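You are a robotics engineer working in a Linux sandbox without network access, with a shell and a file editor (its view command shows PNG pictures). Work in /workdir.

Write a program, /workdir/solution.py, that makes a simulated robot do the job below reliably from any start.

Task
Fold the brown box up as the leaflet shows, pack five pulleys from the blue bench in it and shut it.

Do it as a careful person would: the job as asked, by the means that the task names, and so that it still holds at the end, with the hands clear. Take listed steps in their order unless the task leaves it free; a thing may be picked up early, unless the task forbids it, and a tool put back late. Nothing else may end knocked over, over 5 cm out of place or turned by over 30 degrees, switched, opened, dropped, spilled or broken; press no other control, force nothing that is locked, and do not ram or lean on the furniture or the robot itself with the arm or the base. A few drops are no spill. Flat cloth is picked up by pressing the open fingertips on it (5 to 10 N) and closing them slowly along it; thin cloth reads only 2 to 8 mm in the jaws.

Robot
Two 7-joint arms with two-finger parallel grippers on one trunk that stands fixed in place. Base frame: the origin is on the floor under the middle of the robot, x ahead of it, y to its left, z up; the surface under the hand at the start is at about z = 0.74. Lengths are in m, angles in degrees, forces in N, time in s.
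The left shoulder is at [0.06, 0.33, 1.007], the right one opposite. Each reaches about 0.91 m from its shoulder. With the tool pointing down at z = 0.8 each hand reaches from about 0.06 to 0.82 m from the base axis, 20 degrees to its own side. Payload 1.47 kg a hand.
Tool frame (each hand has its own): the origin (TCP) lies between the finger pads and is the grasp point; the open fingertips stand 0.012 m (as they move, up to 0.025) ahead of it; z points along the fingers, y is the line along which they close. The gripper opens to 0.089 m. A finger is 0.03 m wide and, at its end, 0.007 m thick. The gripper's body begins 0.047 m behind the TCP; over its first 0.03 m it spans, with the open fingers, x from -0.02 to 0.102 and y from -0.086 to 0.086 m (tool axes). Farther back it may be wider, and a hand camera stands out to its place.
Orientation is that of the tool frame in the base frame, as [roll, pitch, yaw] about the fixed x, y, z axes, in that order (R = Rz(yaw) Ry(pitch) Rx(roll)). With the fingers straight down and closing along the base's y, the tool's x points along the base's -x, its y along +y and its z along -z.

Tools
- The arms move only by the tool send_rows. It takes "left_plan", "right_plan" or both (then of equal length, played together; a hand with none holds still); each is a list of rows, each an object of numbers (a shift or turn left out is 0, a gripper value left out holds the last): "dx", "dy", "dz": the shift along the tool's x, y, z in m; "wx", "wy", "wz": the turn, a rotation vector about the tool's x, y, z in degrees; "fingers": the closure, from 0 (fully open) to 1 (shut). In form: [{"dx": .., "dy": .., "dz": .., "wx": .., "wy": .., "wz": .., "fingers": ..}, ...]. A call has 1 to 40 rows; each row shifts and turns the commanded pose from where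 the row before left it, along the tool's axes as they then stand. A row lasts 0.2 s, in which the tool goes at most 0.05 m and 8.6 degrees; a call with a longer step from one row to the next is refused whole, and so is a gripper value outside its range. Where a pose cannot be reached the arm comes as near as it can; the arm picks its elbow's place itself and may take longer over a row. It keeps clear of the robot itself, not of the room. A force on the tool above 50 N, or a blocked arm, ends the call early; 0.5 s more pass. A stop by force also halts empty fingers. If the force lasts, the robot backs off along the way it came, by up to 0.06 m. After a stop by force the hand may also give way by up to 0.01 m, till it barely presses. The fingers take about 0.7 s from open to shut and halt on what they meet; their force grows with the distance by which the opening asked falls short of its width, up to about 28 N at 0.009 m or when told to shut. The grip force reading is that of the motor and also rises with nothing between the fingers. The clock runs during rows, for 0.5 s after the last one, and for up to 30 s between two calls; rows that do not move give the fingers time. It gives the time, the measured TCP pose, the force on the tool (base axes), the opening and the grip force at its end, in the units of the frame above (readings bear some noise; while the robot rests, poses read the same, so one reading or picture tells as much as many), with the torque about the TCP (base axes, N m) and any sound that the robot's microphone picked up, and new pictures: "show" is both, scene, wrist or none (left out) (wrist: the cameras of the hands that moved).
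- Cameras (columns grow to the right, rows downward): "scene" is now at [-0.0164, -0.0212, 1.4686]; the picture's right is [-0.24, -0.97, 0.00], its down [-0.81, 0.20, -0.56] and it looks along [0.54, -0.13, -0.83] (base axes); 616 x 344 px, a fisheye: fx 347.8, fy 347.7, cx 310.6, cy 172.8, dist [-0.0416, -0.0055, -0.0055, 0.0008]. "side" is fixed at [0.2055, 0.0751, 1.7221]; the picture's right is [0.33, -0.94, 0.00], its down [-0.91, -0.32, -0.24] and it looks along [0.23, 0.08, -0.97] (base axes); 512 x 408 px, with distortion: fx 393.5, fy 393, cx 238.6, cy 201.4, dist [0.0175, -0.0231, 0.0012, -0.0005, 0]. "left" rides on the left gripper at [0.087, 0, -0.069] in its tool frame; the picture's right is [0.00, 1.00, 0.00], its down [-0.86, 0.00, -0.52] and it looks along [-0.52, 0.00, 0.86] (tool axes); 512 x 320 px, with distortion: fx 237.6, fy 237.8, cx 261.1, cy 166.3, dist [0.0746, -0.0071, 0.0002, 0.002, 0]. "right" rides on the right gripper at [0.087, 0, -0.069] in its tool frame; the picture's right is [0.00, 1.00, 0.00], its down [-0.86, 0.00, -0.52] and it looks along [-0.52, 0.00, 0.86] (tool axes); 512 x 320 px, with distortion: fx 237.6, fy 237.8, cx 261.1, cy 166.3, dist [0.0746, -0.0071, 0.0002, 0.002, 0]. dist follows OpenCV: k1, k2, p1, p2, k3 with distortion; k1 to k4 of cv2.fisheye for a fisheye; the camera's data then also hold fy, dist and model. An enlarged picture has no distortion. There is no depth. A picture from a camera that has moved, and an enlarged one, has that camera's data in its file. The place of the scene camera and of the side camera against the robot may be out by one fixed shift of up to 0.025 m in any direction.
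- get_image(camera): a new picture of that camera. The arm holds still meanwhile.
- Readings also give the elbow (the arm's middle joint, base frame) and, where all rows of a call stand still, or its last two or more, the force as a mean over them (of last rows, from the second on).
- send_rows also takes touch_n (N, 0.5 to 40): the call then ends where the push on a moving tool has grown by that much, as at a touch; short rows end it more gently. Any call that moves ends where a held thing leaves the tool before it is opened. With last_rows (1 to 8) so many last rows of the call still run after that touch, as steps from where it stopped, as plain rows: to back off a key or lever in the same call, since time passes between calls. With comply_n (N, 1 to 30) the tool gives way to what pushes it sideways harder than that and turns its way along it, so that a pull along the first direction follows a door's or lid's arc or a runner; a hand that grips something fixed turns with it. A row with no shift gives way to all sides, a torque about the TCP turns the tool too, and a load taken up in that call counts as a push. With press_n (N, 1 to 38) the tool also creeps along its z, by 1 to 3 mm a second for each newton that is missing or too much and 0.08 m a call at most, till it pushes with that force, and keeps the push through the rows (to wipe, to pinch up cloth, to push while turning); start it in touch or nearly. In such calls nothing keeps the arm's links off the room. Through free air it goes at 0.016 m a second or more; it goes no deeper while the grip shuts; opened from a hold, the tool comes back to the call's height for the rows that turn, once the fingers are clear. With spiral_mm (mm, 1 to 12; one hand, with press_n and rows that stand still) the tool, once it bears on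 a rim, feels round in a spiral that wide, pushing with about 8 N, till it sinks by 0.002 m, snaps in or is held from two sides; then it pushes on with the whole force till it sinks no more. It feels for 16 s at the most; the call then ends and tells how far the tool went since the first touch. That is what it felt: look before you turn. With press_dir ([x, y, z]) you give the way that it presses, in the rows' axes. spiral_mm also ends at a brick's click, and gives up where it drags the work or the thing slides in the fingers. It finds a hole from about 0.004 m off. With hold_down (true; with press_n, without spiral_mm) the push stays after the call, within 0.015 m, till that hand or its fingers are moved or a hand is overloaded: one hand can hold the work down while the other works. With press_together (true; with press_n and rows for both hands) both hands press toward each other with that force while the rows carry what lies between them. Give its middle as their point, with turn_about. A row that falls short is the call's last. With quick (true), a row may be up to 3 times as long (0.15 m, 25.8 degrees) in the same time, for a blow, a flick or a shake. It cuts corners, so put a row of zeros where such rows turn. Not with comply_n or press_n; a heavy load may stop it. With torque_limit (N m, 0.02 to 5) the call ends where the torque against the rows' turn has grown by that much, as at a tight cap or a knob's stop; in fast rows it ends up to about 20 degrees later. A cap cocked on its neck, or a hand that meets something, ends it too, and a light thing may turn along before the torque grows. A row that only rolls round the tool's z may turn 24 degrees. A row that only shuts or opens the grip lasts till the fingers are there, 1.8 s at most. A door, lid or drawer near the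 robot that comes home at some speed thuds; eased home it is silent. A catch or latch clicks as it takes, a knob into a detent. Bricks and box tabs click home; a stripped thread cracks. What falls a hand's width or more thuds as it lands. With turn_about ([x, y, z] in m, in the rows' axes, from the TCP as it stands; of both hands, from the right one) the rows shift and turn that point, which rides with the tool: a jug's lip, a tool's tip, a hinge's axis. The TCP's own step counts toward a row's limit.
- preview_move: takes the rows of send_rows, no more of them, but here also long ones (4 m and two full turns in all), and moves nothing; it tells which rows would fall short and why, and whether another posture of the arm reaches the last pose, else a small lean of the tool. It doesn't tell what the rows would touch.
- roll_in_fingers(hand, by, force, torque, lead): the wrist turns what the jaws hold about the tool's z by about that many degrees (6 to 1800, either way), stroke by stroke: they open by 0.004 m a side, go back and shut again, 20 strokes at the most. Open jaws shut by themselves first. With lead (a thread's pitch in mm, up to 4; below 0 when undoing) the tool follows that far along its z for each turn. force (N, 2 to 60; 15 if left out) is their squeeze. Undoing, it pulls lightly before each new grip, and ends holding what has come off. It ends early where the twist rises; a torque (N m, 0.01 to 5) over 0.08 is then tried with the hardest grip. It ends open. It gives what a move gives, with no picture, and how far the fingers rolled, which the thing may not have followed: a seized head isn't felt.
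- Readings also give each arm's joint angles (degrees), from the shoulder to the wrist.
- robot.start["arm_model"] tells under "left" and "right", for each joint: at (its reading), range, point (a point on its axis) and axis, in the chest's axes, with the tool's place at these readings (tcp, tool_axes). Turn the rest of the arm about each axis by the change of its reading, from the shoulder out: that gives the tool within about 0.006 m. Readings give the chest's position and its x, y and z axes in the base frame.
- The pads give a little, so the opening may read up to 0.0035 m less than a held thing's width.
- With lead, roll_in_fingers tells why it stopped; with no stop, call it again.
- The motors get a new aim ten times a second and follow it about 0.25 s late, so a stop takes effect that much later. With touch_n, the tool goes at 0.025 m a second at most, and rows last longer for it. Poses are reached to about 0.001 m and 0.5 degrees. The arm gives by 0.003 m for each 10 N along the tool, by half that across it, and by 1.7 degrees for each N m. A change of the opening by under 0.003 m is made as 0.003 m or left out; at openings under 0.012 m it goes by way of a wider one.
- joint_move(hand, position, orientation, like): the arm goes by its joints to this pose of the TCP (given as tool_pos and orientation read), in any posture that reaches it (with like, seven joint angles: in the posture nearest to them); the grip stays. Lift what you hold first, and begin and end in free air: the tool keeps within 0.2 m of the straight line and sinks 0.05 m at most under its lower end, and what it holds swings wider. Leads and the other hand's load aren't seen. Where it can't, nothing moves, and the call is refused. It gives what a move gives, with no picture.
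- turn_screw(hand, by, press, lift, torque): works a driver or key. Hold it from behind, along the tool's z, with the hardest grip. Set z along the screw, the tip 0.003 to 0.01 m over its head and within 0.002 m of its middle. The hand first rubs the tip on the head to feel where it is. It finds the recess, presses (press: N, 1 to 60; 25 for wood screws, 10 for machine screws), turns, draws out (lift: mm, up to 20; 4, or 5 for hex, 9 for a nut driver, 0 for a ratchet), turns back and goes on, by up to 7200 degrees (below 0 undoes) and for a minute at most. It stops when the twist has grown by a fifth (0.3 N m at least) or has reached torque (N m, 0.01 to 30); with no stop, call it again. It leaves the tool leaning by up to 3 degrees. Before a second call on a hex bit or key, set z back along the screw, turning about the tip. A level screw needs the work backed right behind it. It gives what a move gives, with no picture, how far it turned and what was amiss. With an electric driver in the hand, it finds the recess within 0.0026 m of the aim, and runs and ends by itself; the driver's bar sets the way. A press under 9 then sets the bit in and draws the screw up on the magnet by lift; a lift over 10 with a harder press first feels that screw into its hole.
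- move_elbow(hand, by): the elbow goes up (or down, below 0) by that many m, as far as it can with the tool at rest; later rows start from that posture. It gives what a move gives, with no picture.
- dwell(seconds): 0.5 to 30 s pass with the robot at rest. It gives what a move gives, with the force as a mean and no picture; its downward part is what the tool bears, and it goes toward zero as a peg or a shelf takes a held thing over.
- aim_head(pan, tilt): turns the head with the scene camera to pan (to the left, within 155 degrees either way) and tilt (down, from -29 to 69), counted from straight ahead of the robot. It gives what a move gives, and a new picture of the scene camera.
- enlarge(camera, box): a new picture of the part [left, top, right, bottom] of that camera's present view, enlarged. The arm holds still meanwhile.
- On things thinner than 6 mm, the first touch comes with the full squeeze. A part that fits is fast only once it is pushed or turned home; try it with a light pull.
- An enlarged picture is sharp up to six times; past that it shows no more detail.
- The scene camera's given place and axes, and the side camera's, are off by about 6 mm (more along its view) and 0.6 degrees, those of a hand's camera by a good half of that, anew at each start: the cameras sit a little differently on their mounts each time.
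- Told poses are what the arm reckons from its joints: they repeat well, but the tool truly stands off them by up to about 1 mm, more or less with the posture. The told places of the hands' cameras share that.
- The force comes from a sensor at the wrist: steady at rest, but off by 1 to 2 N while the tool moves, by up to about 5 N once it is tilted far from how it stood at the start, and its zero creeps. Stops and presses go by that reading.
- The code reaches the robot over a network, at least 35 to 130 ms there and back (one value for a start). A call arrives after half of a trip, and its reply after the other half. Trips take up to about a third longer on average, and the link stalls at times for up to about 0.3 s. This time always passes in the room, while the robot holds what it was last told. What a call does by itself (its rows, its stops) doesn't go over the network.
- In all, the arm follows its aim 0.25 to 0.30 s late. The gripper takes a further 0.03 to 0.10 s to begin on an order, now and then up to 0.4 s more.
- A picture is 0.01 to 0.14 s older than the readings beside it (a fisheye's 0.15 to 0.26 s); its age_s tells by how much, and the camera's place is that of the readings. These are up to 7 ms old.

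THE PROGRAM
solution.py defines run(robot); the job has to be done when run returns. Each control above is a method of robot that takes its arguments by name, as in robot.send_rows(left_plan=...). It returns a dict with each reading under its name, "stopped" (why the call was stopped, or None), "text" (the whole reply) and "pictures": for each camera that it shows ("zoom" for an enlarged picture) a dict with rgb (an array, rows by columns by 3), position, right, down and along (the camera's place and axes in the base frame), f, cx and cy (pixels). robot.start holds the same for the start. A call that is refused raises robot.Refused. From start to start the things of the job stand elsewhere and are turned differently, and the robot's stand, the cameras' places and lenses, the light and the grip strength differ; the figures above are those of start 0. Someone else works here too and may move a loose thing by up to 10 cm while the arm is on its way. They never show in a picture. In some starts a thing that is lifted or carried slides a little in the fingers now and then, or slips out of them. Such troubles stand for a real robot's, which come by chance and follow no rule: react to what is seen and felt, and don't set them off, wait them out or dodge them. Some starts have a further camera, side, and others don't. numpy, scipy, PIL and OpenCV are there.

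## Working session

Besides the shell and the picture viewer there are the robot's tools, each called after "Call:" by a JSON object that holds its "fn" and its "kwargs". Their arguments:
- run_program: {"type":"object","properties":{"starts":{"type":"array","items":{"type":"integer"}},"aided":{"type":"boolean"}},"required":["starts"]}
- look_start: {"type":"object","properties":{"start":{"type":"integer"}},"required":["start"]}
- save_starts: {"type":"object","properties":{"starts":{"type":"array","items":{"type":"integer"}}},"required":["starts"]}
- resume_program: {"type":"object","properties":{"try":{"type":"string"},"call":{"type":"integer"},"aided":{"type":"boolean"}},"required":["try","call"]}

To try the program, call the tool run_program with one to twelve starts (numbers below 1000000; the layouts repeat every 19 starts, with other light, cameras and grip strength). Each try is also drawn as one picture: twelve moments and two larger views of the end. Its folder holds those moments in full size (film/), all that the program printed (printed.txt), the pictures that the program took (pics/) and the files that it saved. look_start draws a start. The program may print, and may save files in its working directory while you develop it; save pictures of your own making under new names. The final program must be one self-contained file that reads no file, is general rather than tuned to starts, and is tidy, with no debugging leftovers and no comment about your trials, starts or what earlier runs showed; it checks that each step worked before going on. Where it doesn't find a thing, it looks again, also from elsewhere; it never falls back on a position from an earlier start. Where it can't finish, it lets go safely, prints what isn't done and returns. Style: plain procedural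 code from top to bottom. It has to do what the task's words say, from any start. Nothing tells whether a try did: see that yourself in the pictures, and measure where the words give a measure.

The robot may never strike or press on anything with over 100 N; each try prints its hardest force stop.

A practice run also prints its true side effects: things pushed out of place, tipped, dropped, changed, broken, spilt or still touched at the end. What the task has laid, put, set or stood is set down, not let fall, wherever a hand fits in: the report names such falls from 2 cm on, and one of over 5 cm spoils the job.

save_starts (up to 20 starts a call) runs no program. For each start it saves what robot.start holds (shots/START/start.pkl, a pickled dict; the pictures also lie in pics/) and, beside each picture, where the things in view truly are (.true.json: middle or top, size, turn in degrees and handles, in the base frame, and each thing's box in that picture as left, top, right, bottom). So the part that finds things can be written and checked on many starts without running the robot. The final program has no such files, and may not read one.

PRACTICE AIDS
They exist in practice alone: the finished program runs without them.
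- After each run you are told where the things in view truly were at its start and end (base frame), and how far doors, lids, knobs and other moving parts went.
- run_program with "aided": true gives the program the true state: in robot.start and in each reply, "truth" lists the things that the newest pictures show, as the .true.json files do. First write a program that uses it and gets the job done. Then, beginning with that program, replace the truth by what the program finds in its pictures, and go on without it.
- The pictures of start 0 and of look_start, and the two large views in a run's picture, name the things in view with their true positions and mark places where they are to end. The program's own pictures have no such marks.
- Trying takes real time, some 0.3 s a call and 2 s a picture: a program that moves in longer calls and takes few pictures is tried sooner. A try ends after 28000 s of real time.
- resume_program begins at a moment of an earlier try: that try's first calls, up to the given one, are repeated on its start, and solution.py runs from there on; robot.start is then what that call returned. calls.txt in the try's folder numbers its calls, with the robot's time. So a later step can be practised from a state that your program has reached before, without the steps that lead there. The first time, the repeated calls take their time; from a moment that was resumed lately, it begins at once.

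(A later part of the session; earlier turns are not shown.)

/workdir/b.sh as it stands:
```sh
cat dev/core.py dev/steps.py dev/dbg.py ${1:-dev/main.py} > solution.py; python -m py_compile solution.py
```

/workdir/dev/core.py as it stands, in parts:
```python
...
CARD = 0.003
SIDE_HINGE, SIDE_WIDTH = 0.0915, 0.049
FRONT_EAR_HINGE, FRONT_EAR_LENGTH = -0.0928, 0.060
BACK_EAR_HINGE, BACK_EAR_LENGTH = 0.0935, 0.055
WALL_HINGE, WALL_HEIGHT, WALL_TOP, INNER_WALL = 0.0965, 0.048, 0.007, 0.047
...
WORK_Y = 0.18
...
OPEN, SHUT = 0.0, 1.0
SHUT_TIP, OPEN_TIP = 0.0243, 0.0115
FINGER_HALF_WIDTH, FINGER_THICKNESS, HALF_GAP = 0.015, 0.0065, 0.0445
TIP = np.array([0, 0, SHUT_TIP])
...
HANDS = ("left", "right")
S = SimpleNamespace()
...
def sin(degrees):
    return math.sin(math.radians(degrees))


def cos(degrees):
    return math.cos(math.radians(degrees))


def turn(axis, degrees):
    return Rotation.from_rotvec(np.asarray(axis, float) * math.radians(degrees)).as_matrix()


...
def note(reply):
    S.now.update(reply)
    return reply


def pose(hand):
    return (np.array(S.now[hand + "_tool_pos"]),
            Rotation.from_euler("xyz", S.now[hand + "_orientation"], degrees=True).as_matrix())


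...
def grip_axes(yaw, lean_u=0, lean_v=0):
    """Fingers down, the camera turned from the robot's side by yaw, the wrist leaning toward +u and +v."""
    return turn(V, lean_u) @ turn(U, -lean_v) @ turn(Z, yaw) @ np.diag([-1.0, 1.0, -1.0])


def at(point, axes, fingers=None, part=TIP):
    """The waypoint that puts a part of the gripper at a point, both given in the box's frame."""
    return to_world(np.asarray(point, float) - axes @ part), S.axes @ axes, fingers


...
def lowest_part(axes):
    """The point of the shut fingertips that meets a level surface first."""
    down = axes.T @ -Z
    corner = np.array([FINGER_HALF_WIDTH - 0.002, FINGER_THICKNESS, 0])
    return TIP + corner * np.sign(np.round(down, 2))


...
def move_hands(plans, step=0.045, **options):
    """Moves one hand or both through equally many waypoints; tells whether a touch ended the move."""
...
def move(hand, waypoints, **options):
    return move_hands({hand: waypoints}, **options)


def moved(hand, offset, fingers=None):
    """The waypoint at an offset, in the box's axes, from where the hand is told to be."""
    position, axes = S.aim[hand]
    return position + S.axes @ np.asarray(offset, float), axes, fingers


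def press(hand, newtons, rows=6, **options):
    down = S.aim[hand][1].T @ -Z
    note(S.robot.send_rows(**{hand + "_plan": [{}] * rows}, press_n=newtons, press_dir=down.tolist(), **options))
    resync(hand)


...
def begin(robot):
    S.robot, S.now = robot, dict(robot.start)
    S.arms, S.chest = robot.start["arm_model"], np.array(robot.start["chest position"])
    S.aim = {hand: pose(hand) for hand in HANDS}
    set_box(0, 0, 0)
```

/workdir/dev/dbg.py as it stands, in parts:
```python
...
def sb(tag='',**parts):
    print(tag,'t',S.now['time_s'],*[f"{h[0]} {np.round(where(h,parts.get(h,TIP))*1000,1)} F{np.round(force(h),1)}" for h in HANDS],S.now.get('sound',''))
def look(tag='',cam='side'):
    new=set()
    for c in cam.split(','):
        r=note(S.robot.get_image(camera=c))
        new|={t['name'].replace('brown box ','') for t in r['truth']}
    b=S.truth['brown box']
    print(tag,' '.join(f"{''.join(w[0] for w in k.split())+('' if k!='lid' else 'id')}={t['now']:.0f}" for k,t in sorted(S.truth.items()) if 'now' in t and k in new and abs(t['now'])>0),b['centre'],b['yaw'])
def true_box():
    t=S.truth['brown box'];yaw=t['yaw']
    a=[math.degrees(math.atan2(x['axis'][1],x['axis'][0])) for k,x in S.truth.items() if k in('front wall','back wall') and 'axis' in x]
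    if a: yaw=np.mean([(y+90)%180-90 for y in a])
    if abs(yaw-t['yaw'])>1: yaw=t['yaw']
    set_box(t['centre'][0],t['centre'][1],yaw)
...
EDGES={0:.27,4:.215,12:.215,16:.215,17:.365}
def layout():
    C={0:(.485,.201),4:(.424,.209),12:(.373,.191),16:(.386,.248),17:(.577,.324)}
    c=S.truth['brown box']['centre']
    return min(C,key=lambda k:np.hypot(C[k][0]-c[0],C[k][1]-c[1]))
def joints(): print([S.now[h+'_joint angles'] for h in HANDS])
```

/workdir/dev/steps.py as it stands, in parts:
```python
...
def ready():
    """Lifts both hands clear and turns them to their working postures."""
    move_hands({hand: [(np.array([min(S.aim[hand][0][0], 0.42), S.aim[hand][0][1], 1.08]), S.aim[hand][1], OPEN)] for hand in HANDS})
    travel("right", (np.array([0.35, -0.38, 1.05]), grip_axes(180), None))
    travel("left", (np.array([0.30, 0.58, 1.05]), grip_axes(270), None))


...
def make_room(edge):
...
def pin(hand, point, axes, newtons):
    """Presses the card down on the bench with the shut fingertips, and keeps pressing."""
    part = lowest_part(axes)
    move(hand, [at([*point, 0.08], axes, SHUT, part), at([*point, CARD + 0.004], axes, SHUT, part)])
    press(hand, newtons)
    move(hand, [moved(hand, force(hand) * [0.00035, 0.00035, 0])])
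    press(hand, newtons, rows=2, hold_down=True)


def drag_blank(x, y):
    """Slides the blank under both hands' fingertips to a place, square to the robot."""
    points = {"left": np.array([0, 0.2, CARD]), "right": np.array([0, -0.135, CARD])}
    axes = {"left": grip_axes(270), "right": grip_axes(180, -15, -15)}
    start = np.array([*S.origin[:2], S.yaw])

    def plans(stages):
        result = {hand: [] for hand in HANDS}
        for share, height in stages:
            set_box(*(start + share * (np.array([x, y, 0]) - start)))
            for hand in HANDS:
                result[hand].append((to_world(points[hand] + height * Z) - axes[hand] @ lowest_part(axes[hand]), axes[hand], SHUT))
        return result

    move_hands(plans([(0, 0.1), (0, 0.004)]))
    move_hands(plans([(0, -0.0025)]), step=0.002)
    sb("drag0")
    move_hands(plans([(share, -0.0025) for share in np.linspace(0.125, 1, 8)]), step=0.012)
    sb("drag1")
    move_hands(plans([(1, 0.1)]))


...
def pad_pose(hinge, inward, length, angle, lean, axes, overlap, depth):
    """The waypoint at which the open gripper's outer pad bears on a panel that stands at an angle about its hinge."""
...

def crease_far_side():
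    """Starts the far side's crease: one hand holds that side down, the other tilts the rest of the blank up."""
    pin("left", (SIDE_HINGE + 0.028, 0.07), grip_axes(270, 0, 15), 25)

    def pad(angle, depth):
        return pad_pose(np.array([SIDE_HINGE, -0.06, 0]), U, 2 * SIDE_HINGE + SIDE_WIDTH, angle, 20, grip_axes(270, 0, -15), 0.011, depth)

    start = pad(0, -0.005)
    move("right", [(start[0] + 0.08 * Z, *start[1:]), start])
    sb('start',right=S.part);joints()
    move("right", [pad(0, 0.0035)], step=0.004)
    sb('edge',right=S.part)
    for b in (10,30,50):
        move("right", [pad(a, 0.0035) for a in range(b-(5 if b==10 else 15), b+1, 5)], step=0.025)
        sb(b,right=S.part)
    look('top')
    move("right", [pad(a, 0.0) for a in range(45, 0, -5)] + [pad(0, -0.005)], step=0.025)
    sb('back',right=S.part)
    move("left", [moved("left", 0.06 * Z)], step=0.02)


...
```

Call:
{"fn": "run_program", "kwargs": {"starts": [4], "aided": true}}

```text
start 4: the program ran to its end; ended at 111 s after 74 calls; force stops 0; side effects: parts box is still touched; picture: runs/023_start4/film.png
truly, at the start (base frame, m): brown box middle [0.424, 0.209, 0.741], turned -1.0 degrees; pulley middle [0.277, -0.018, 0.749], turned -105.0 degrees; brown box inside top [0.424, 0.211, 0.743], turned -1.0 degrees; pulley middle [0.285, -0.103, 0.749], turned -59.0 degrees; pulley middle [0.547, -0.024, 0.749], turned 3.0 degrees; pulley middle [0.4, -0.025, 0.749], turned -40.0 degrees; pulley middle [0.471, -0.128, 0.749], turned 12.0 degrees; brown box left side middle [0.308, 0.211, 0.741], turned to 0.0 degrees (shut 90.0, open 0.0); brown box inner wall middle [0.421, 0.034, 0.741], turned to 0.0 degrees (shut 90.0, open 0.0); brown box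 back wall middle [0.426, 0.33, 0.741], turned to -0.0 degrees (shut 90.0, open 0.0); brown box wall top middle [0.422, 0.061, 0.741], turned to -0.0 degrees (shut 90.0, open 0.0); brown box left back ear middle [0.311, 0.331, 0.741], turned to 0.0 degrees (shut 90.0, open 0.0); brown box right side middle [0.54, 0.208, 0.741], turned to 0.0 degrees (shut 90.0, open 0.0); brown box front wall middle [0.422, 0.089, 0.741], turned to -0.0 degrees (shut 90.0, open 0.0); brown box right back ear middle [0.541, 0.328, 0.741], turned to 0.0 degrees (shut 90.0, open 0.0); brown box left front ear middle [0.307, 0.089, 0.741], turned to -0.0 degrees (shut 90.0, open 0.0)
truly, at the end (base frame, m): brown box middle [0.349, 0.187, 0.741], turned 1.0 degrees; pulley middle [0.375, -0.11, 0.749], turned -46.0 degrees; brown box inside top [0.349, 0.189, 0.743], turned 1.0 degrees; pulley middle [0.526, -0.201, 0.749], turned 3.0 degrees; pulley middle [0.405, -0.191, 0.749], turned 0.0 degrees; pulley middle [0.285, -0.103, 0.749], turned -59.0 degrees; pulley middle [0.471, -0.128, 0.749], turned 12.0 degrees; brown box front wall middle [0.351, 0.066, 0.742], turned to 0.0 degrees (shut 90.0, open 0.0); brown box wall top middle [0.352, 0.039, 0.742], turned to 0.1 degrees (shut 90.0, open 0.0); brown box right side middle [0.447, 0.189, 0.765], turned to 75.0 degrees (shut 90.0, open 0.0); brown box inner wall middle [0.352, 0.012, 0.742], turned to 0.0 degrees (shut 90.0, open 0.0); brown box right back ear middle [0.45, 0.309, 0.763], turned to -12.7 degrees (shut 90.0, open 0.0); brown box right front ear middle [0.455, 0.067, 0.763], turned to -12.7 degrees (shut 90.0, open 0.0); brown box left side middle [0.251, 0.185, 0.765], turned to 74.3 degrees (shut 90.0, open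 0.0); brown box left front ear middle [0.248, 0.064, 0.763], turned to -12.0 degrees (shut 90.0, open 0.0); brown box back wall middle [0.347, 0.308, 0.742], turned to 0.6 degrees (shut 90.0, open 0.0)
truly, parts that move: brown box left side turns from 90 (shut) to 0 (open) degrees: 0 at the start, 0 to 146.8 on the way, 74.3 at the end; brown box inner wall turns from 90 (shut) to 0 (open) degrees: 0 at the start, 0 to 0 on the way, 0 at the end; brown box back wall turns from 90 (shut) to 0 (open) degrees: -0 at the start, -0 to 17.8 on the way, 0.6 at the end; brown box wall top turns from 90 (shut) to 0 (open) degrees: -0 at the start, -0 to 0.1 on the way, 0.1 at the end; brown box left back ear turns from 90 (shut) to 0 (open) degrees: 0 at the start, -25.5 to 0 on the way, -12 at the end; brown box right side turns from 90 (shut) to 0 (open) degrees: 0 at the start, -0.1 to 146.6 on the way, 75 at the end; brown box front wall turns from 90 (shut) to 0 (open) degrees: -0 at the start, -0 to 0.1 on the way, 0 at the end; brown box right back ear turns from 90 (shut) to 0 (open) degrees: 0 at the start, -24.7 to 1.3 on the way, -12.7 at the end
16.2, 53.5]]
overhang 0.005500000000000033
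start t 59.5 l [120.4  56.7   6.7] F[-5.2 -0.7 26.4] r [-140.5  -60.3  -12.1] F[0.2 0.  0.4] 
[[-18.9, 13.8, 25.8, 140.5, 19.5, 26.7, 76.8], [25.1, 31.2, 44.4, 129.2, -86.8, 31.3, 48.8]]
edge t 60.7 l [120.5  56.7   6.7] F[-5.2 -0.5 25.9] r [-134.9  -60.6   -9.9] F[-3.  -1.3 -0.4] 
10 t 61.7 l [120.7  56.7   6.7] F[-4.8 -0.3 25.4] r [-131.   -61.    29.8] F[-2.  -1.5 -0.5] 
30 t 63.1 l [121.   56.6   6.9] F[-4.2 -0.7 25.4] r [-103.4  -60.7  106.4] F[-2.6 -1.1  0. ] 
50 t 64.6 l [121.1  56.5   6.9] F[-4.3 -0.3 26.4] r [-52.3 -60.3 168.2] F[-3.3 -2.2 -0.3] 
top bw=18 ls=6 rbe=1 rlw=4 rs=48 wt=0 [0.383, 0.184, 0.811] -1.0
back t 67.3 l [121.   56.6   6.7] F[-4.2 -0.7 26. ] r [-141.1  -60.3  -12.7] F[0.1 0.1 0.1] 
free bw=1 ls=1 rbe=1 rs=15 wt=0 [0.351, 0.185, 0.741] -1.0
pinned t 74.0 l [-4.4 58.3  8.1] F[-4.3 -0.3 25.9] r [-97.4 -43.7  -5.9] F[ 0.  -0.1  0.3] 
edge t 76.7 l [-4.1 58.3  8.1] F[-3.4 -0.4 25.3] r [-133.6  -50.1   -9.7] F[-3.4  1.4 -0.8] 
30 t 78.1 l [-3.7 58.1  8.1] F[-2.8 -0.9 24.7] r [-127.3  -51.4   13.3] F[-2.9 -0.1 -4.4] 
60 t 79.5 l [-3.5 58.1  8.1] F[-2.3 -0.9 24.4] r [-111.3  -51.3   31.7] F[-3.  -0.3 -3.2] 
90 t 80.9 l [-3.3 58.   8.1] F[-2.  -1.2 23.8] r [-92.3 -50.9  38.7] F[-4.3 -2.7  1.7] 
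130 t 82.4 l [-3.  58.1  8. ] F[-1.6 -0.6 23.8] r [-67.5 -50.   32.3] F[-2.4 -2.4  5. ] 
170 t 83.8 l [-3.  58.2  8. ] F[-2.  -1.3 26.3] r [-62.1 -48.8  20.7] F[-10.5  -6.3  22.5] 
peak bw=1 lbe=-26 lfe=-26 ls=147 rbe=1 rs=15 wt=0 [0.354, 0.185, 0.741] -1.0
set bw=1 lbe=-12 lfe=-12 ls=74 lid=-1 rbe=1 rs=15 wt=0 [0.354, 0.185, 0.741] -1.0
pinned t 96.8 l [-8.6 57.9 78.6] F[ 0.  -0.6 -0.1] r [  2.3 -51.4   3.2] F[-1.9 -3.3 25.8] 
[[-16.8, -22.4, 21.4, 161.1, 40.6, 47.5, 61.6], [14.4, 33.0, 37.2, 126.7, -25.7, 11.4, 69.0]]
edge t 99.6 l [135.   63.3   5.6] F[10.4  2.4  2. ] r [  0.4 -52.1   2.9] F[-4.1 -4.8 25.6] 
30 t 101.0 l [132.3  63.4  16.7] F[11.5  2.5  2.3] r [  0.2 -52.1   2.9] F[-4.2 -5.  25.9] 
60 t 102.5 l [118.1  64.   37.5] F[12.8  2.6  6. ] r [ -0.2 -51.9   2.9] F[-4.6 -5.  26. ] 
90 t 103.9 l [98.7 63.6 48.3] F[ 8.7  3.8 14.3] r [ -0.4 -52.    3. ] F[-4.2 -4.3 25.3] 
130 t 105.3 l [65.7 60.5 29.8] F[1.4 0.4 5. ] r [ -0.4 -52.    3. ] F[-4.4 -4.5 25.5] 
170 t 106.7 l [63.5 59.7 20.8] F[ 7.6  0.2 22.6] r [ -0.4 -52.    3. ] F[-4.3 -4.3 25.5] 
peak bw=1 lfe=-12 ls=74 rbe=-25 rfe=-25 rs=147 wt=0 [0.349, 0.187, 0.741] 1.0
set bw=1 lfe=-12 ls=74 rbe=-13 rfe=-13 rs=75 wt=0 [0.349, 0.187, 0.741] 1.0
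```

```bash
cd /workdir
python - <<'E'
s=open('/workdir/dev/steps.py').read()
s=s[:s.index('def crease_far_side')]
s=s.replace("[(0, -0.0025)]","[(0, -0.004)]").replace("(share, -0.0025)","(share, -0.004)")
s+='''def lift_hand(hand, height=0.08):
    move(hand, [moved(hand, height * Z)])


def score_far_panel(hinge, width, v_left, v_right):
    """Starts a far panel's crease: one hand holds it down, the other tilts the card up by its overhanging near edge."""
    pin("left", (hinge + width / 2 + 0.004, v_left), grip_axes(270, 0, 15), 25)

    def pad(angle, depth):
        return pad_pose(np.array([hinge, v_right, 0]), U, 2 * hinge + width, angle, 20, grip_axes(270, 0, -15), 0.011, depth)

    start = pad(0, -0.008)
    move("right", [(start[0] + 0.08 * Z, *start[1:]), start])
    move("right", [pad(0, 0.0035)], step=0.006)
    sb('edge',right=S.part)
    move("right", [pad(a, 0.0035) for a in (2, 5, 10, 16, 22, 28, 34, 40, 46, 52)], step=0.025)
    sb('top',right=S.part)
    move("right", [pad(a, 0.0) for a in range(45, 0, -5)] + [start], step=0.025)
    move("left", [moved("left", 0.06 * Z)], step=0.02)


def fold_panel(hand, hinge, inward, width, axes, start, peak):
    """Folds a panel right over with the open gripper's pad, so that it stands when it springs back."""
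    def pad(angle, depth):
        return pad_pose(hinge, inward, width, angle, np.interp(angle, [60, 100], [20, 0]), axes, 0.011, depth)

    first = pad(start, 0)
    first = (first[0] - 0.011 * S.axes @ inward, *first[1:])
    move(hand, [(first[0] + 0.06 * Z, *first[1:]), first])
    move(hand, [pad(start, 0.004)], step=0.006)
    sb('edge',**{hand:S.part})
    move(hand, [pad(a, np.interp(a, [20, 90, 170], [0.004, 0.003, 0.001])) for a in np.linspace(start, peak, 15)[1:]], step=0.012)
    sb('peak',**{hand:S.part})
    move(hand, [pad(a, -0.002) for a in np.linspace(peak, 70, 6)[1:]], step=0.02)
    lift_hand(hand, 0.05)


def fold_sides():
    score_far_panel(SIDE_HINGE, SIDE_WIDTH, 0.07, -0.06)
    look('scored');true_box()
    pin("left", (0, 0.07), grip_axes(270, 0, 20), 25)
    fold_panel("right", np.array([-SIDE_HINGE, -0.05, 0]), U, SIDE_WIDTH, grip_axes(270, 0, -20), 0, 142)
    lift_hand("left")
    look('near');true_box()
    pin("right", (0, -0.07), grip_axes(270, 0, -20), 25)
    fold_panel("left", np.array([SIDE_HINGE, 0.06, 0]), -U, SIDE_WIDTH, grip_axes(270, 0, 15), 18, 142)
    look('far');true_box()


def fold_ear(hand, side, hinge_v, axes):
    """Swings an ear round, nearly against its side, with the shut fingers."""
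    along, inward = np.sign(hinge_v) * V, -side * U
    hinge = np.array([side * SIDE_HINGE, hinge_v, 0.006])

    def finger(angle, slack=0.0):
        normal = inward * cos(angle) - along * sin(angle)
        behind = 0.0105 * abs(cos(angle)) + 0.0165 * abs(sin(angle)) + slack
        point = hinge + 0.035 * (along * cos(angle) + inward * sin(angle)) - behind * normal
        return at(point + (axes @ (TIP - lowest_part(axes)))[2] * Z, axes, SHUT)

    first = finger(0, 0.033)
    move(hand, [(first[0] + 0.07 * Z, *first[1:]), first])
    move(hand, [finger(a) for a in np.linspace(0, 168, 13)], step=0.018)
    sb('ear')
    last = finger(110, 0.008)
    move(hand, [finger(140, 0.004), last, (last[0] + 0.07 * Z, *last[1:])])


def fold_ears():
    for side in (1, -1):
        fold_ear("left", side, BACK_EAR_HINGE, grip_axes(270, 10 * (side < 0), 15))
    lift_hand("right")
    look('back ears');true_box()
    pin("left", (0, 0.135), grip_axes(270, 0, 20), 20)
    for side in (1, -1):
        fold_ear("right", side, FRONT_EAR_HINGE, grip_axes(270, 0, -15))
    lift_hand("left")
    look('front ears');true_box()


def tilt(hand, grip, axes, hinge_v, angle):
    """Pinches a standing panel and tilts the card by it about a crease whose far panel the other hand holds down."""
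    hinge = np.array([0, hinge_v, CARD / 2])
    sense = np.sign(grip[1] - hinge_v)

    def held(a):
        rotation = turn(U, sense * a)
        return at(hinge + rotation @ (grip - hinge), rotation @ axes, SHUT)

    move(hand, [at(grip + 0.06 * Z, axes, 0.45), at(grip, axes, 0.45)])
    move(hand, [held(0)])
    print('pinch',S.now[hand+'_finger_gap']);sb('pinch')
    move(hand, [held(a) for a in np.linspace(0, angle, 9)[1:]], step=0.025)
    sb('tilt');look('tilt')
    move(hand, [held(a) for a in np.linspace(angle, 0, 7)[1:]], step=0.03)
    move(hand, [at(grip, axes, 0.45)])
    lift_hand(hand, 0.06)


def finger_edge(gap, side, axes, outer):
    """The lower edge of the finger on one side along v: that of its outer face, or of its pad."""
    tip = SHUT_TIP + 0.055 * (math.sqrt(1 - (gap / 0.11 - 0.155) ** 2) - 0.988)
    return np.array([0, np.sign((axes.T @ V)[1]) * side * (gap / 2 + outer * FINGER_THICKNESS), tip])


def closure(gap):
    return 1 - gap / (2 * HALF_GAP)


def roll_front_wall():
    pin("right", (0, -0.138), grip_axes(180, 0, -25), 25)
    tilt("left", np.array([SIDE_HINGE, 0.06, 0.025]), grip_axes(270, 0, 20), -WALL_HINGE, 42)
    move("right", [moved("right", [0, -0.02, 0.07])], step=0.02)
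    look('scored');true_box()
    pin("left", (0, 0.06), grip_axes(180, 0, 25), 30)
    foot = np.array([0, -WALL_HINGE, CARD / 2])
    top = foot + WALL_HEIGHT * Z
    length = WALL_HEIGHT + WALL_TOP + INNER_WALL

    def pusher(point, lean, gap, outer=True):
        axes = grip_axes(180, 0, -lean)
        S.part=finger_edge(gap, 1, axes, outer)
        return at(point, axes, closure(gap), finger_edge(gap, 1, axes, outer))

    def raising(angle, slack=0.0):
        edge = foot + length * (Z * sin(angle) - V * cos(angle))
        slope = min(25, 90 - angle)
        return pusher(edge + 0.018 * (V * sin(slope) - Z * cos(slope)) - (0.004 + slack) * V, 25, 0)

    first = raising(16, 0.02)
    move("right", [(first[0] + 0.05 * Z, *first[1:]), first])
    move("right", [raising(a) for a in np.linspace(16, 90, 9)], step=0.015)
    sb('up',right=S.part);look('up')
    for a,gap in ((30,0),(60,0.033),(90,0.033)):
        move("right", [pusher(top + 0.034 * (Z * cos(b) + V * sin(b)) + 0.002 * Z * sin(b), 25, gap) for b in (a-20,a-10,a)], step=0.008)
        sb(a,right=S.part);look(a)
    for z,lean in ((0.042,15),(0.03,5),(0.016,0)):
        move("right", [pusher(np.array([0, -WALL_HINGE + 0.030, z]), lean, 0.033, False)], step=0.005)
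        sb(z,right=S.part);look(z)
    for gap in (0.024,0.016,0.0):
        move("right", [at([0, -WALL_HINGE - 0.002 + max(gap,0.01) / 2, 0.016], grip_axes(180), closure(gap))]*2, step=0.003)
        sb(gap);look(gap);print(S.now['right_finger_gap'],S.now['text'][:0],[l for l in S.now['text'].split('\\n') if 'click' in l or 'sound' in l])
    move("right", [moved("right", [0,0,0], closure(0.03))])
    look('opened')
    lift_hand("right");lift_hand("left");look('free')
'''
open('/workdir/dev/steps.py','w').write(s)
E
cat > dev/main.py <<'E'

def run(robot):
    begin(robot); edge=EDGES[layout()]
    ready();joints()
    make_room(edge)
    look('',"scene,side");true_box()
    drag_blank(edge+0.122,WORK_Y);look('dragged');true_box();joints()
    print('overhang',edge-(S.origin[0]-0.1405))
    fold_sides()
    fold_ears()
    roll_front_wall()
E
sh b.sh
```

```text
(no output)
```

Call:
{"fn": "run_program", "kwargs": {"starts": [0], "aided": true}}

```text
start 0: the program crashed; ended at 107 s after 65 calls; force stops 1, the hardest at 50 N; side effects: parts box is still touched; parts box left back ear is still touched; picture: runs/024_start0/film.png
truly, at the start (base frame, m): brown box middle [0.485, 0.201, 0.741], turned 1.0 degrees; pulley middle [0.38, -0.144, 0.749], turned -88.0 degrees; brown box inside top [0.485, 0.203, 0.743], turned 1.0 degrees; pulley middle [0.361, -0.007, 0.749], turned -87.0 degrees; pulley middle [0.502, -0.148, 0.749], turned -13.0 degrees; pulley middle [0.45, -0.025, 0.749], turned -40.0 degrees; pulley middle [0.542, -0.063, 0.749], turned 5.0 degrees; brown box left side middle [0.369, 0.2, 0.741], turned to 0.0 degrees (shut 90.0, open 0.0); brown box inner wall middle [0.487, 0.026, 0.741], turned to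 0.0 degrees (shut 90.0, open 0.0); brown box left front ear middle [0.371, 0.077, 0.741], turned to -0.0 degrees (shut 90.0, open 0.0); brown box front wall middle [0.486, 0.081, 0.741], turned to -0.0 degrees (shut 90.0, open 0.0); brown box left back ear middle [0.368, 0.32, 0.741], turned to 0.0 degrees (shut 90.0, open 0.0); brown box back wall middle [0.483, 0.322, 0.741], turned to -0.0 degrees (shut 90.0, open 0.0); brown box wall top middle [0.487, 0.053, 0.741], turned to -0.0 degrees (shut 90.0, open 0.0); brown box right side middle [0.601, 0.203, 0.741], turned to 0.0 degrees (shut 90.0, open 0.0); brown box right front ear middle [0.602, 0.08, 0.741], turned to -0.0 degrees (shut 90.0, open 0.0)
truly, at the end (base frame, m): brown box middle [0.405, 0.184, 0.741], turned 7.0 degrees; pulley middle [0.322, -0.21, 0.749], turned -87.0 degrees; brown box inside top [0.405, 0.185, 0.743], turned 7.0 degrees; pulley middle [0.591, -0.139, 0.749], turned -41.0 degrees; pulley middle [0.549, -0.219, 0.749], turned 85.0 degrees; pulley middle [0.38, -0.144, 0.749], turned -88.0 degrees; pulley middle [0.502, -0.148, 0.749], turned -13.0 degrees; brown box left back ear middle [0.287, 0.29, 0.762], turned to -1.9 degrees (shut 90.0, open 0.0); brown box front wall middle [0.42, 0.064, 0.742], turned to 0.1 degrees (shut 90.0, open 0.0); brown box wall top middle [0.423, 0.037, 0.742], turned to 0.0 degrees (shut 90.0, open 0.0); brown box left lid wing middle [0.271, 0.409, 0.742], turned to 0.0 degrees (shut 90.0, open 0.0); brown box inner wall middle [0.426, 0.01, 0.742], turned to 0.0 degrees (shut 90.0, open 0.0); brown box left front ear middle [0.317, 0.05, 0.762], turned to -0.0 degrees (shut 90.0, open 0.0); brown box left side middle [0.303, 0.171, 0.763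], turned to 60.7 degrees (shut 90.0, open 0.0); brown box right front ear middle [0.523, 0.075, 0.762], turned to -0.7 degrees (shut 90.0, open 0.0); brown box right side middle [0.508, 0.196, 0.762], turned to 59.3 degrees (shut 90.0, open 0.0)
truly, parts that move: brown box left side turns from 90 (shut) to 0 (open) degrees: 0 at the start, 0 to 130 on the way, 60.7 at the end; brown box inner wall turns from 90 (shut) to 0 (open) degrees: 0 at the start, 0 to 0 on the way, 0 at the end; brown box left front ear turns from 90 (shut) to 0 (open) degrees: -0 at the start, -0 to -0 on the way, -0 at the end; brown box front wall turns from 90 (shut) to 0 (open) degrees: -0 at the start, -0 to 0.1 on the way, 0.1 at the end; brown box left back ear turns from 90 (shut) to 0 (open) degrees: 0 at the start, -2 to 0 on the way, -1.9 at the end; brown box back wall turns from 90 (shut) to 0 (open) degrees: -0 at the start, -0 to 17.3 on the way, 0 at the end; brown box wall top turns from 90 (shut) to 0 (open) degrees: -0 at the start, -0 to -0 on the way, 0 at the end; brown box right side turns from 90 (shut) to 0 (open) degrees: 0 at the start, -0.1 to 137.1 on the way, 59.3 at the end
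[[-45.0, -25.9, -1.0, 128.1, -0.4, 77.8, 44.2], [-9.3, -36.5, -0.5, 135.5, -0.2, 81.0, -9.4]]
gap 0.05 27.7
weight [ 0.   0.3 -0.7]
gap 0.0668
gap 0.0488 27.3
weight [ 0.   0.5 -0.4]
gap 0.0668
gap 0.0495 27.5
weight [ 0.1  0.4 -0.2]
gap 0.0668
  [0.485, 0.202, 0.742] 1.0
drag0 t 44.0 l [  1.1 200.2   2.9] F[-3.7 -0.9  8.6] r [  10.8 -127.7    6.9] F[-0.8 -1.2  4.7] 
drag1 t 47.9 l [  3.5 200.8   3. ] F[2.2 1.  6.6] r [  13.2 -127.2    7.3] F[1.7 1.  3.9] 
dragged  [0.404, 0.184, 0.742] 0.0
[[-30.7, -18.5, 22.7, 152.1, 9.8, 45.6, 74.0], [10.3, 5.5, 37.1, 137.6, -11.8, 17.5, 55.0]]
overhang 0.006500000000000006
edge t 60.6 l [121.7  56.6   6.4] F[-5.6  0.  25.8] r [-135.1  -59.6  -10.8] F[ 0.1 -0.1 -0.2] 
top t 63.3 l [122.4  56.3   7.1] F[-3.8 -0.6 26.1] r [-49.  -59.2 173.1] F[-2.9  0.1 -0.2] 
scored bw=1 ls=1 rbe=1 rs=15 [0.406, 0.182, 0.741] 1.0
edge t 75.5 l [-5.3 59.2  7.8] F[-3.7 -0.8 25.1] r [-136.4  -50.4  -11. ] F[-2.8 -0.2 -1.9] 
peak t 79.0 l [-2.3 59.9  7.6] F[ 0.9  0.5 24.5] r [-63.7 -48.4  26.8] F[-1.8 -0.1  6.5] 
near bw=1 lbe=-1 ls=65 rbe=1 rs=15 [0.411, 0.183, 0.741] 2.0
edge t 91.3 l [133.   62.4   3. ] F[6.8 0.5 1. ] r [ -1.8 -54.8   7.6] F[-1.8 -2.9 24.5] 
peak t 94.8 l [65.  61.5 25.9] F[6.8 1.5 6.8] r [ -2.  -54.4   7.5] F[-2.3 -2.7 24.5] 
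far bw=1 ls=65 rbe=-1 rfe=-1 rs=70 [0.411, 0.185, 0.741] 3.0
ear t 103.0 l [65.8 65.4  6.9] F[-4.7  3.7  8.2] r [ -4.1 -56.9   7.5] F[-3.9 -2.7 24.7] 
Traceback (most recent call last):
  File "solution.py", line 491, in run
    fold_ears()
    ~~~~~~~~~^^
  File "solution.py", line 364, in fold_ears
    fold_ear("left", side, BACK_EAR_HINGE, grip_axes(270, 10 * (side < 0), 15))
    ~~~~~~~~^^^^^^^^^^^^^^^^^^^^^^^^^^^^^^^^^^^^^^^^^^^^^^^^^^^^^^^^^^^^^^^^^^^
  File "solution.py", line 355, in fold_ear
    move(hand, [(first[0] + 0.07 * Z, *first[1:]), first])
    ~~~~^^^^^^^^^^^^^^^^^^^^^^^^^^^^^^^^^^^^^^^^^^^^^^^^^^
  File "solution.py", line 148, in move
    return move_hands({hand: waypoints}, **options)
  File "solution.py", line 140, in move_hands
    raise Failed(short[0] if short else reply["stopped"])
<run_path>.Failed: stopped in row 7 (left hand): the force on the tool passed its limit at 50 N (the readings are from after the stop); the commanded pose is now the measured one
```

```bash
cd /workdir; ls runs/024_start0 runs/024_start0/film runs/024_start0/pics; tail -22 runs/024_start0/calls.txt | cut -c1-150
```

```text
runs/024_start0:
calls.txt
film
film.png
pics
printed.txt
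solution.py

runs/024_start0/film:
00_0s.png
01_9s.png
02_16s.png
03_27s.png
04_38s.png
05_50s.png
06_55s.png
07_66s.png
08_79s.png
09_90s.png
10_97s.png
11_107s.png

runs/024_start0/pics:
000_left.json
000_left.png
000_right.json
000_right.png
000_scene.json
000_scene.png
000_side.json
000_side.png
005_scene.json
005_scene.png
006_side.json
006_side.png
029_scene.json
029_scene.png
030_side.json
030_side.png
037_side.json
037_side.png
050_side.json
050_side.png
063_side.json
063_side.png
076_side.json
076_side.png
44 72.8 s send_rows
45 74.3 s send_rows
46 75.5 s send_rows
47 79.0 s send_rows
48 80.8 s send_rows
49 82.0 s send_rows
50 83.0 s send_rows
51 83.1 s get_image
52 84.7 s send_rows
53 86.6 s send_rows
54 87.4 s send_rows
55 88.5 s send_rows
56 90.1 s send_rows
57 91.3 s send_rows
58 94.8 s send_rows
59 96.6 s send_rows
60 97.8 s send_rows
61 97.9 s get_image
62 99.5 s send_rows
63 103.0 s send_rows
64 105.2 s send_rows
65 107.4 s send_rows
```

View /workdir/runs/024_start0/film.png

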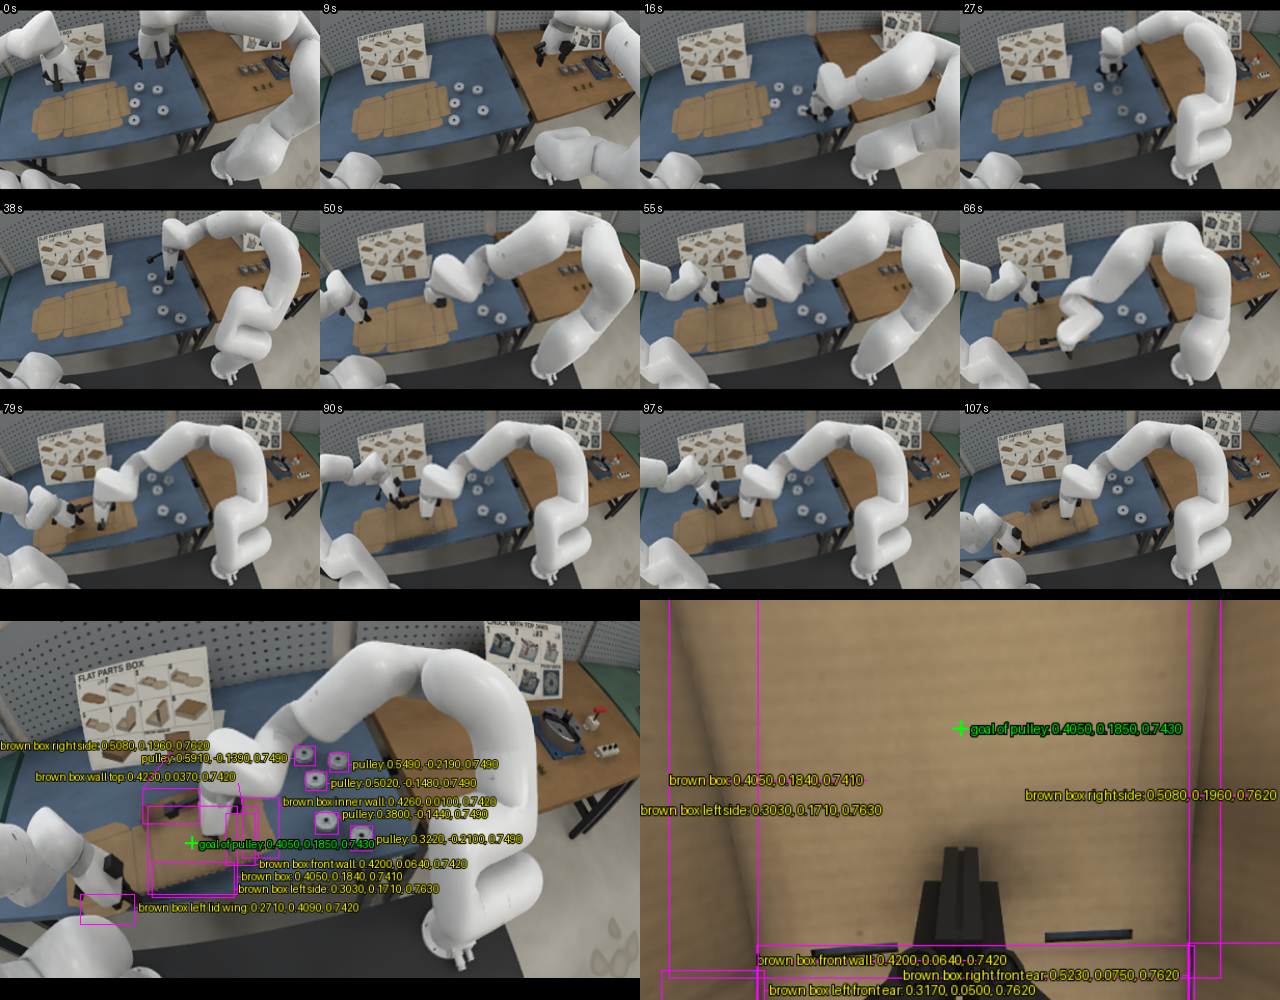

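```bash
cd /workdir; cat > dev/m2.py <<'E'

def run(robot):
    begin(robot); look('',"side,scene");true_box();print(S.yaw,S.truth['right back ear'],S.truth['right side'])
    hand='left';side=1;hinge_v=BACK_EAR_HINGE;axes=grip_axes(270,0,15)
    along, inward = np.sign(hinge_v) * V, -side * U
    hinge = np.array([side * SIDE_HINGE, hinge_v, 0.006])
    def finger(angle, slack=0.0):
        normal = inward * cos(angle) - along * sin(angle)
        behind = 0.0105 * abs(cos(angle)) + 0.0165 * abs(sin(angle)) + slack
        point = hinge + 0.035 * (along * cos(angle) + inward * sin(angle)) - behind * normal
        return at(point + (axes @ (TIP - lowest_part(axes)))[2] * Z, axes, SHUT)
    first = finger(0, 0.033)
    move(hand, [(first[0] + 0.07 * Z, *first[1:]), first]);sb('first');look('','side,left')
    for a in np.linspace(0,168,7):
        move(hand,[finger(max(0,a-14)),finger(a)],step=0.018);sb(a);look('','side,left')
    note(robot.enlarge(camera='scene',box=[100,110,260,230]))
E
sh b.sh dev/m2.py
```

```text
(no output)
```

Call:
{"fn": "resume_program", "kwargs": {"try": "024_start0", "call": 61, "aided": true}}

```text
start 0: the program ran to its end; ended at 110 s after 27 calls; force stops 0; side effects: parts box is still touched; parts box right back ear is still touched; picture: runs/025_start0/film.png
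truly, at the start (base frame, m): brown box middle [0.485, 0.201, 0.741], turned 1.0 degrees; pulley middle [0.38, -0.144, 0.749], turned -88.0 degrees; brown box inside top [0.485, 0.203, 0.743], turned 1.0 degrees; pulley middle [0.361, -0.007, 0.749], turned -87.0 degrees; pulley middle [0.502, -0.148, 0.749], turned -13.0 degrees; pulley middle [0.45, -0.025, 0.749], turned -40.0 degrees; pulley middle [0.542, -0.063, 0.749], turned 5.0 degrees; brown box left side middle [0.369, 0.2, 0.741], turned to 0.0 degrees (shut 90.0, open 0.0); brown box inner wall middle [0.487, 0.026, 0.741], turned to 0.0 degrees (shut 90.0, open 0.0); brown box left front ear middle [0.371, 0.077, 0.741], turned to -0.0 degrees (shut 90.0, open 0.0); brown box front wall middle [0.486, 0.081, 0.741], turned to -0.0 degrees (shut 90.0, open 0.0); brown box left back ear middle [0.368, 0.32, 0.741], turned to 0.0 degrees (shut 90.0, open 0.0); brown box back wall middle [0.483, 0.322, 0.741], turned to -0.0 degrees (shut 90.0, open 0.0); brown box wall top middle [0.487, 0.053, 0.741], turned to -0.0 degrees (shut 90.0, open 0.0); brown box right side middle [0.601, 0.203, 0.741], turned to 0.0 degrees (shut 90.0, open 0.0); brown box right front ear middle [0.602, 0.08, 0.741], turned to -0.0 degrees (shut 90.0, open 0.0)
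truly, at the end (base frame, m): brown box middle [0.411, 0.185, 0.741], turned 3.0 degrees; pulley middle [0.322, -0.21, 0.749], turned -87.0 degrees; brown box inside top [0.411, 0.187, 0.743], turned 3.0 degrees; pulley middle [0.591, -0.139, 0.749], turned -41.0 degrees; pulley middle [0.549, -0.219, 0.749], turned 85.0 degrees; pulley middle [0.38, -0.144, 0.749], turned -88.0 degrees; pulley middle [0.502, -0.148, 0.749], turned -13.0 degrees; brown box right back ear middle [0.504, 0.259, 0.767], turned to 158.3 degrees (shut 90.0, open 0.0); brown box front wall middle [0.417, 0.065, 0.742], turned to 0.0 degrees (shut 90.0, open 0.0); brown box right side middle [0.516, 0.191, 0.761], turned to 54.7 degrees (shut 90.0, open 0.0); brown box wall top middle [0.419, 0.037, 0.742], turned to 0.0 degrees (shut 90.0, open 0.0); brown box back wall middle [0.404, 0.306, 0.742], turned to 0.7 degrees (shut 90.0, open 0.0); brown box inner wall middle [0.42, 0.01, 0.742], turned to 0.0 degrees (shut 90.0, open 0.0); brown box left front ear middle [0.316, 0.058, 0.763], turned to -0.0 degrees (shut 90.0, open 0.0); brown box left side middle [0.309, 0.18, 0.763], turned to 64.9 degrees (shut 90.0, open 0.0); brown box right front ear middle [0.523, 0.069, 0.761], turned to -0.7 degrees (shut 90.0, open 0.0)
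truly, parts that move: brown box left side turns from 90 (shut) to 0 (open) degrees: 0 at the start, 0 to 130 on the way, 64.9 at the end; brown box inner wall turns from 90 (shut) to 0 (open) degrees: 0 at the start, 0 to 0 on the way, 0 at the end; brown box left front ear turns from 90 (shut) to 0 (open) degrees: -0 at the start, -0 to -0 on the way, -0 at the end; brown box front wall turns from 90 (shut) to 0 (open) degrees: -0 at the start, -0 to 0.1 on the way, 0 at the end; brown box left back ear turns from 90 (shut) to 0 (open) degrees: 0 at the start, -0.6 to 0 on the way, -0.6 at the end; brown box back wall turns from 90 (shut) to 0 (open) degrees: -0 at the start, -0 to 17.3 on the way, 0.7 at the end; brown box wall top turns from 90 (shut) to 0 (open) degrees: -0 at the start, -0 to -0 on the way, 0 at the end; brown box right side turns from 90 (shut) to 0 (open) degrees: 0 at the start, -0.1 to 137.1 on the way, 54.7 at the end
 bw=1 ls=65 rbe=-1 rfe=-1 rs=70 [0.411, 0.185, 0.741] 3.0
2.862405226111747 {'name': 'brown box right back ear', 'centre': [0.504, 0.311, 0.764], 'handles': [[0.502, 0.331, 0.76]], 'moves': 'turns', 'axis': [0.35, 0.02, 0.94], 'pivot': [0.506, 0.284, 0.765], 'now': -0.8, 'shut_open': [90.0, 0.0]} {'name': 'brown box right side', 'centre': [0.51, 0.191, 0.764], 'moves': 'turns', 'axis': [0.05, -1.0, 0.0], 'pivot': [0.502, 0.19, 0.741], 'now': 69.5, 'shut_open': [90.0, 0.0]}
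first t 99.8 l [135.6 128.9   9.1] F[0.  0.1 0.1] r [ -2.5 -56.6   7.4] F[-2.2 -2.3 24.8] 
 ls=65 rbe=-1 rfe=-1 rlw=1 rs=70 [0.411, 0.185, 0.741] 3.0
0.0 t 101.3 l [102.5 128.6   8.9] F[0.8 0.9 0. ] r [ -2.6 -56.6   7.4] F[-2.1 -2.3 24.1] 
 bw=1 rbe=16 rfe=-1 rlw=1 rs=79 [0.411, 0.185, 0.741] 3.0
28.0 t 102.6 l [ 90.  132.7   8.3] F[ 0.7  0.1 -0.7] r [ -2.6 -56.6   7.4] F[-2.  -2.3 23.4] 
 bw=1 rbe=27 rfe=-1 rlw=1 rs=82 [0.411, 0.185, 0.741] 3.0
56.0 t 103.8 l [ 73.8 130.1   8.6] F[0.8 0.5 0.1] r [ -2.5 -56.6   7.4] F[-2.2 -2.8 24.9] 
 bw=1 rbe=50 rfe=-1 rlw=1 rs=80 [0.411, 0.185, 0.741] 3.0
84.0 t 105.1 l [ 58.9 115.2   8.2] F[-0.1  0.5 -0.1] r [ -2.6 -56.6   7.4] F[-2.  -2.1 23.8] 
 bw=1 ls=65 rbe=80 rfe=-1 rs=74 [0.411, 0.185, 0.741] 3.0
112.0 t 106.4 l [51.3 97.8  8.5] F[ 0.2  0.8 -0.5] r [ -2.6 -56.6   7.4] F[-2.2 -2.1 23.9] 
 bw=1 ls=65 rbe=104 rfe=-1 rs=68 [0.411, 0.185, 0.741] 3.0
140.0 t 107.7 l [54.  78.6  9.1] F[-0.2  0.7 -0.6] r [ -2.6 -56.6   7.4] F[-2.1 -1.9 23.9] 
 bw=1 ls=65 rbe=129 rfe=-1 rs=62 [0.411, 0.185, 0.741] 3.0
168.0 t 109.2 l [70.4 62.3  8.2] F[-1.6  0.5 -1. ] r [ -2.5 -56.6   7.4] F[-2.1 -2.3 24.1] 
 bw=1 ls=65 rbe=158 rfe=-1 rs=55 [0.411, 0.185, 0.741] 3.0
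```

```bash
cd /workdir
python - <<'E'
s=open('/workdir/dev/core.py').read()
s=s.replace('''def press(hand''','''def approach(hand, waypoint, height=0.07, **options):
    """Comes down on a waypoint from above, taking the commanded pose afresh from the readings on the way."""
    move(hand, [(waypoint[0] + height * Z, *waypoint[1:])])
    S.aim[hand] = pose(hand)
    return move(hand, [waypoint], **options)


def press(hand''')
open('/workdir/dev/core.py','w').write(s)
s=open('/workdir/dev/steps.py').read()
s=s.replace('''    move(hand, [at([*point, 0.08], axes, SHUT, part), at([*point, CARD + 0.004], axes, SHUT, part)])
''','''    approach(hand, at([*point, CARD + 0.003], axes, SHUT, part))
''').replace("[0.00035, 0.00035, 0]","[0.0007, 0.0007, 0]")
s=s.replace('''    move("right", [(start[0] + 0.08 * Z, *start[1:]), start])''','''    approach("right", start, 0.08)''')
s=s.replace('''    move(hand, [(first[0] + 0.06 * Z, *first[1:]), first])
    move(hand, [pad(start, 0.004)], step=0.006)''','''    approach(hand, first)
    move(hand, [pad(start, 0.003)], step=0.006)''')
s=s.replace('''[0.004, 0.003, 0.001])) for a in np.linspace(start, peak, 15)[1:]], step=0.012)
    sb('peak',**{hand:S.part})''','''[0.003, 0.003, 0.001])) for a in np.linspace(start, peak - 12, 14)[1:]], step=0.012)
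    sb('near peak',**{hand:S.part})
    move(hand, [pad(peak + a, 0.002) for a in (-6, 0, 6, 12)], step=0.005, touch_n=4)
    sb('peak',**{hand:S.part})''')
s=s.replace("np.linspace(peak, 70, 6)[1:]","np.linspace(peak - 10, 70, 5)")
s=s.replace('''    first = finger(0, 0.033)
    move(hand, [(first[0] + 0.07 * Z, *first[1:]), first])''','''    approach(hand, finger(0, 0.036))''')
s=s.replace("hinge_v, 0.006])","hinge_v, 0.007])")
s=s.replace('''    move(hand, [at(grip + 0.06 * Z, axes, 0.45), at(grip, axes, 0.45)])''','''    approach(hand, at(grip, axes, 0.35))''').replace("axes, 0.45)","axes, 0.35)")
s=s.replace('''    first = raising(16, 0.02)
    move("right", [(first[0] + 0.05 * Z, *first[1:]), first])''','''    approach("right", raising(16, 0.02))''')
s=s.replace("), 25)\n","), 35)\n").replace("0, 142)","0, 145)").replace("18, 142)","18, 145)")
s=s.replace('''    move_hands(plans([(0, 0.1), (0, 0.004)]))
''','''    move_hands(plans([(0, 0.1), (0, 0.02)]))
    S.aim = {hand: pose(hand) for hand in HANDS}
    move_hands(plans([(0, 0.003)]))
''')
open('/workdir/dev/steps.py','w').write(s)
E
grep -n "pin(" dev/steps.py
cat > dev/m2.py <<'E'

def run(robot):
    begin(robot); look('',"side,scene");true_box()
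    fold_sides()
    fold_ears()
    roll_front_wall()
E
sh b.sh dev/m2.py; sed -n 25,32p runs/024_start0/calls.txt
```

```text
46:def pin(hand, point, axes, newtons):
100:    pin("left", (hinge + width / 2 + 0.004, v_left), grip_axes(270, 0, 15), 35)
136:    pin("left", (0, 0.07), grip_axes(270, 0, 20), 35)
140:    pin("right", (0, -0.07), grip_axes(270, 0, -20), 35)
168:    pin("left", (0, 0.135), grip_axes(270, 0, 20), 20)
205:    pin("right", (0, -0.138), grip_axes(180, 0, -25), 35)
209:    pin("left", (0, 0.06), grip_axes(180, 0, 25), 30)
25 38.4 s get_image
26 42.6 s send_rows
27 44.0 s send_rows
28 47.9 s send_rows
29 49.9 s send_rows
30 50.0 s get_image
31 52.2 s send_rows
32 54.1 s send_rows
```

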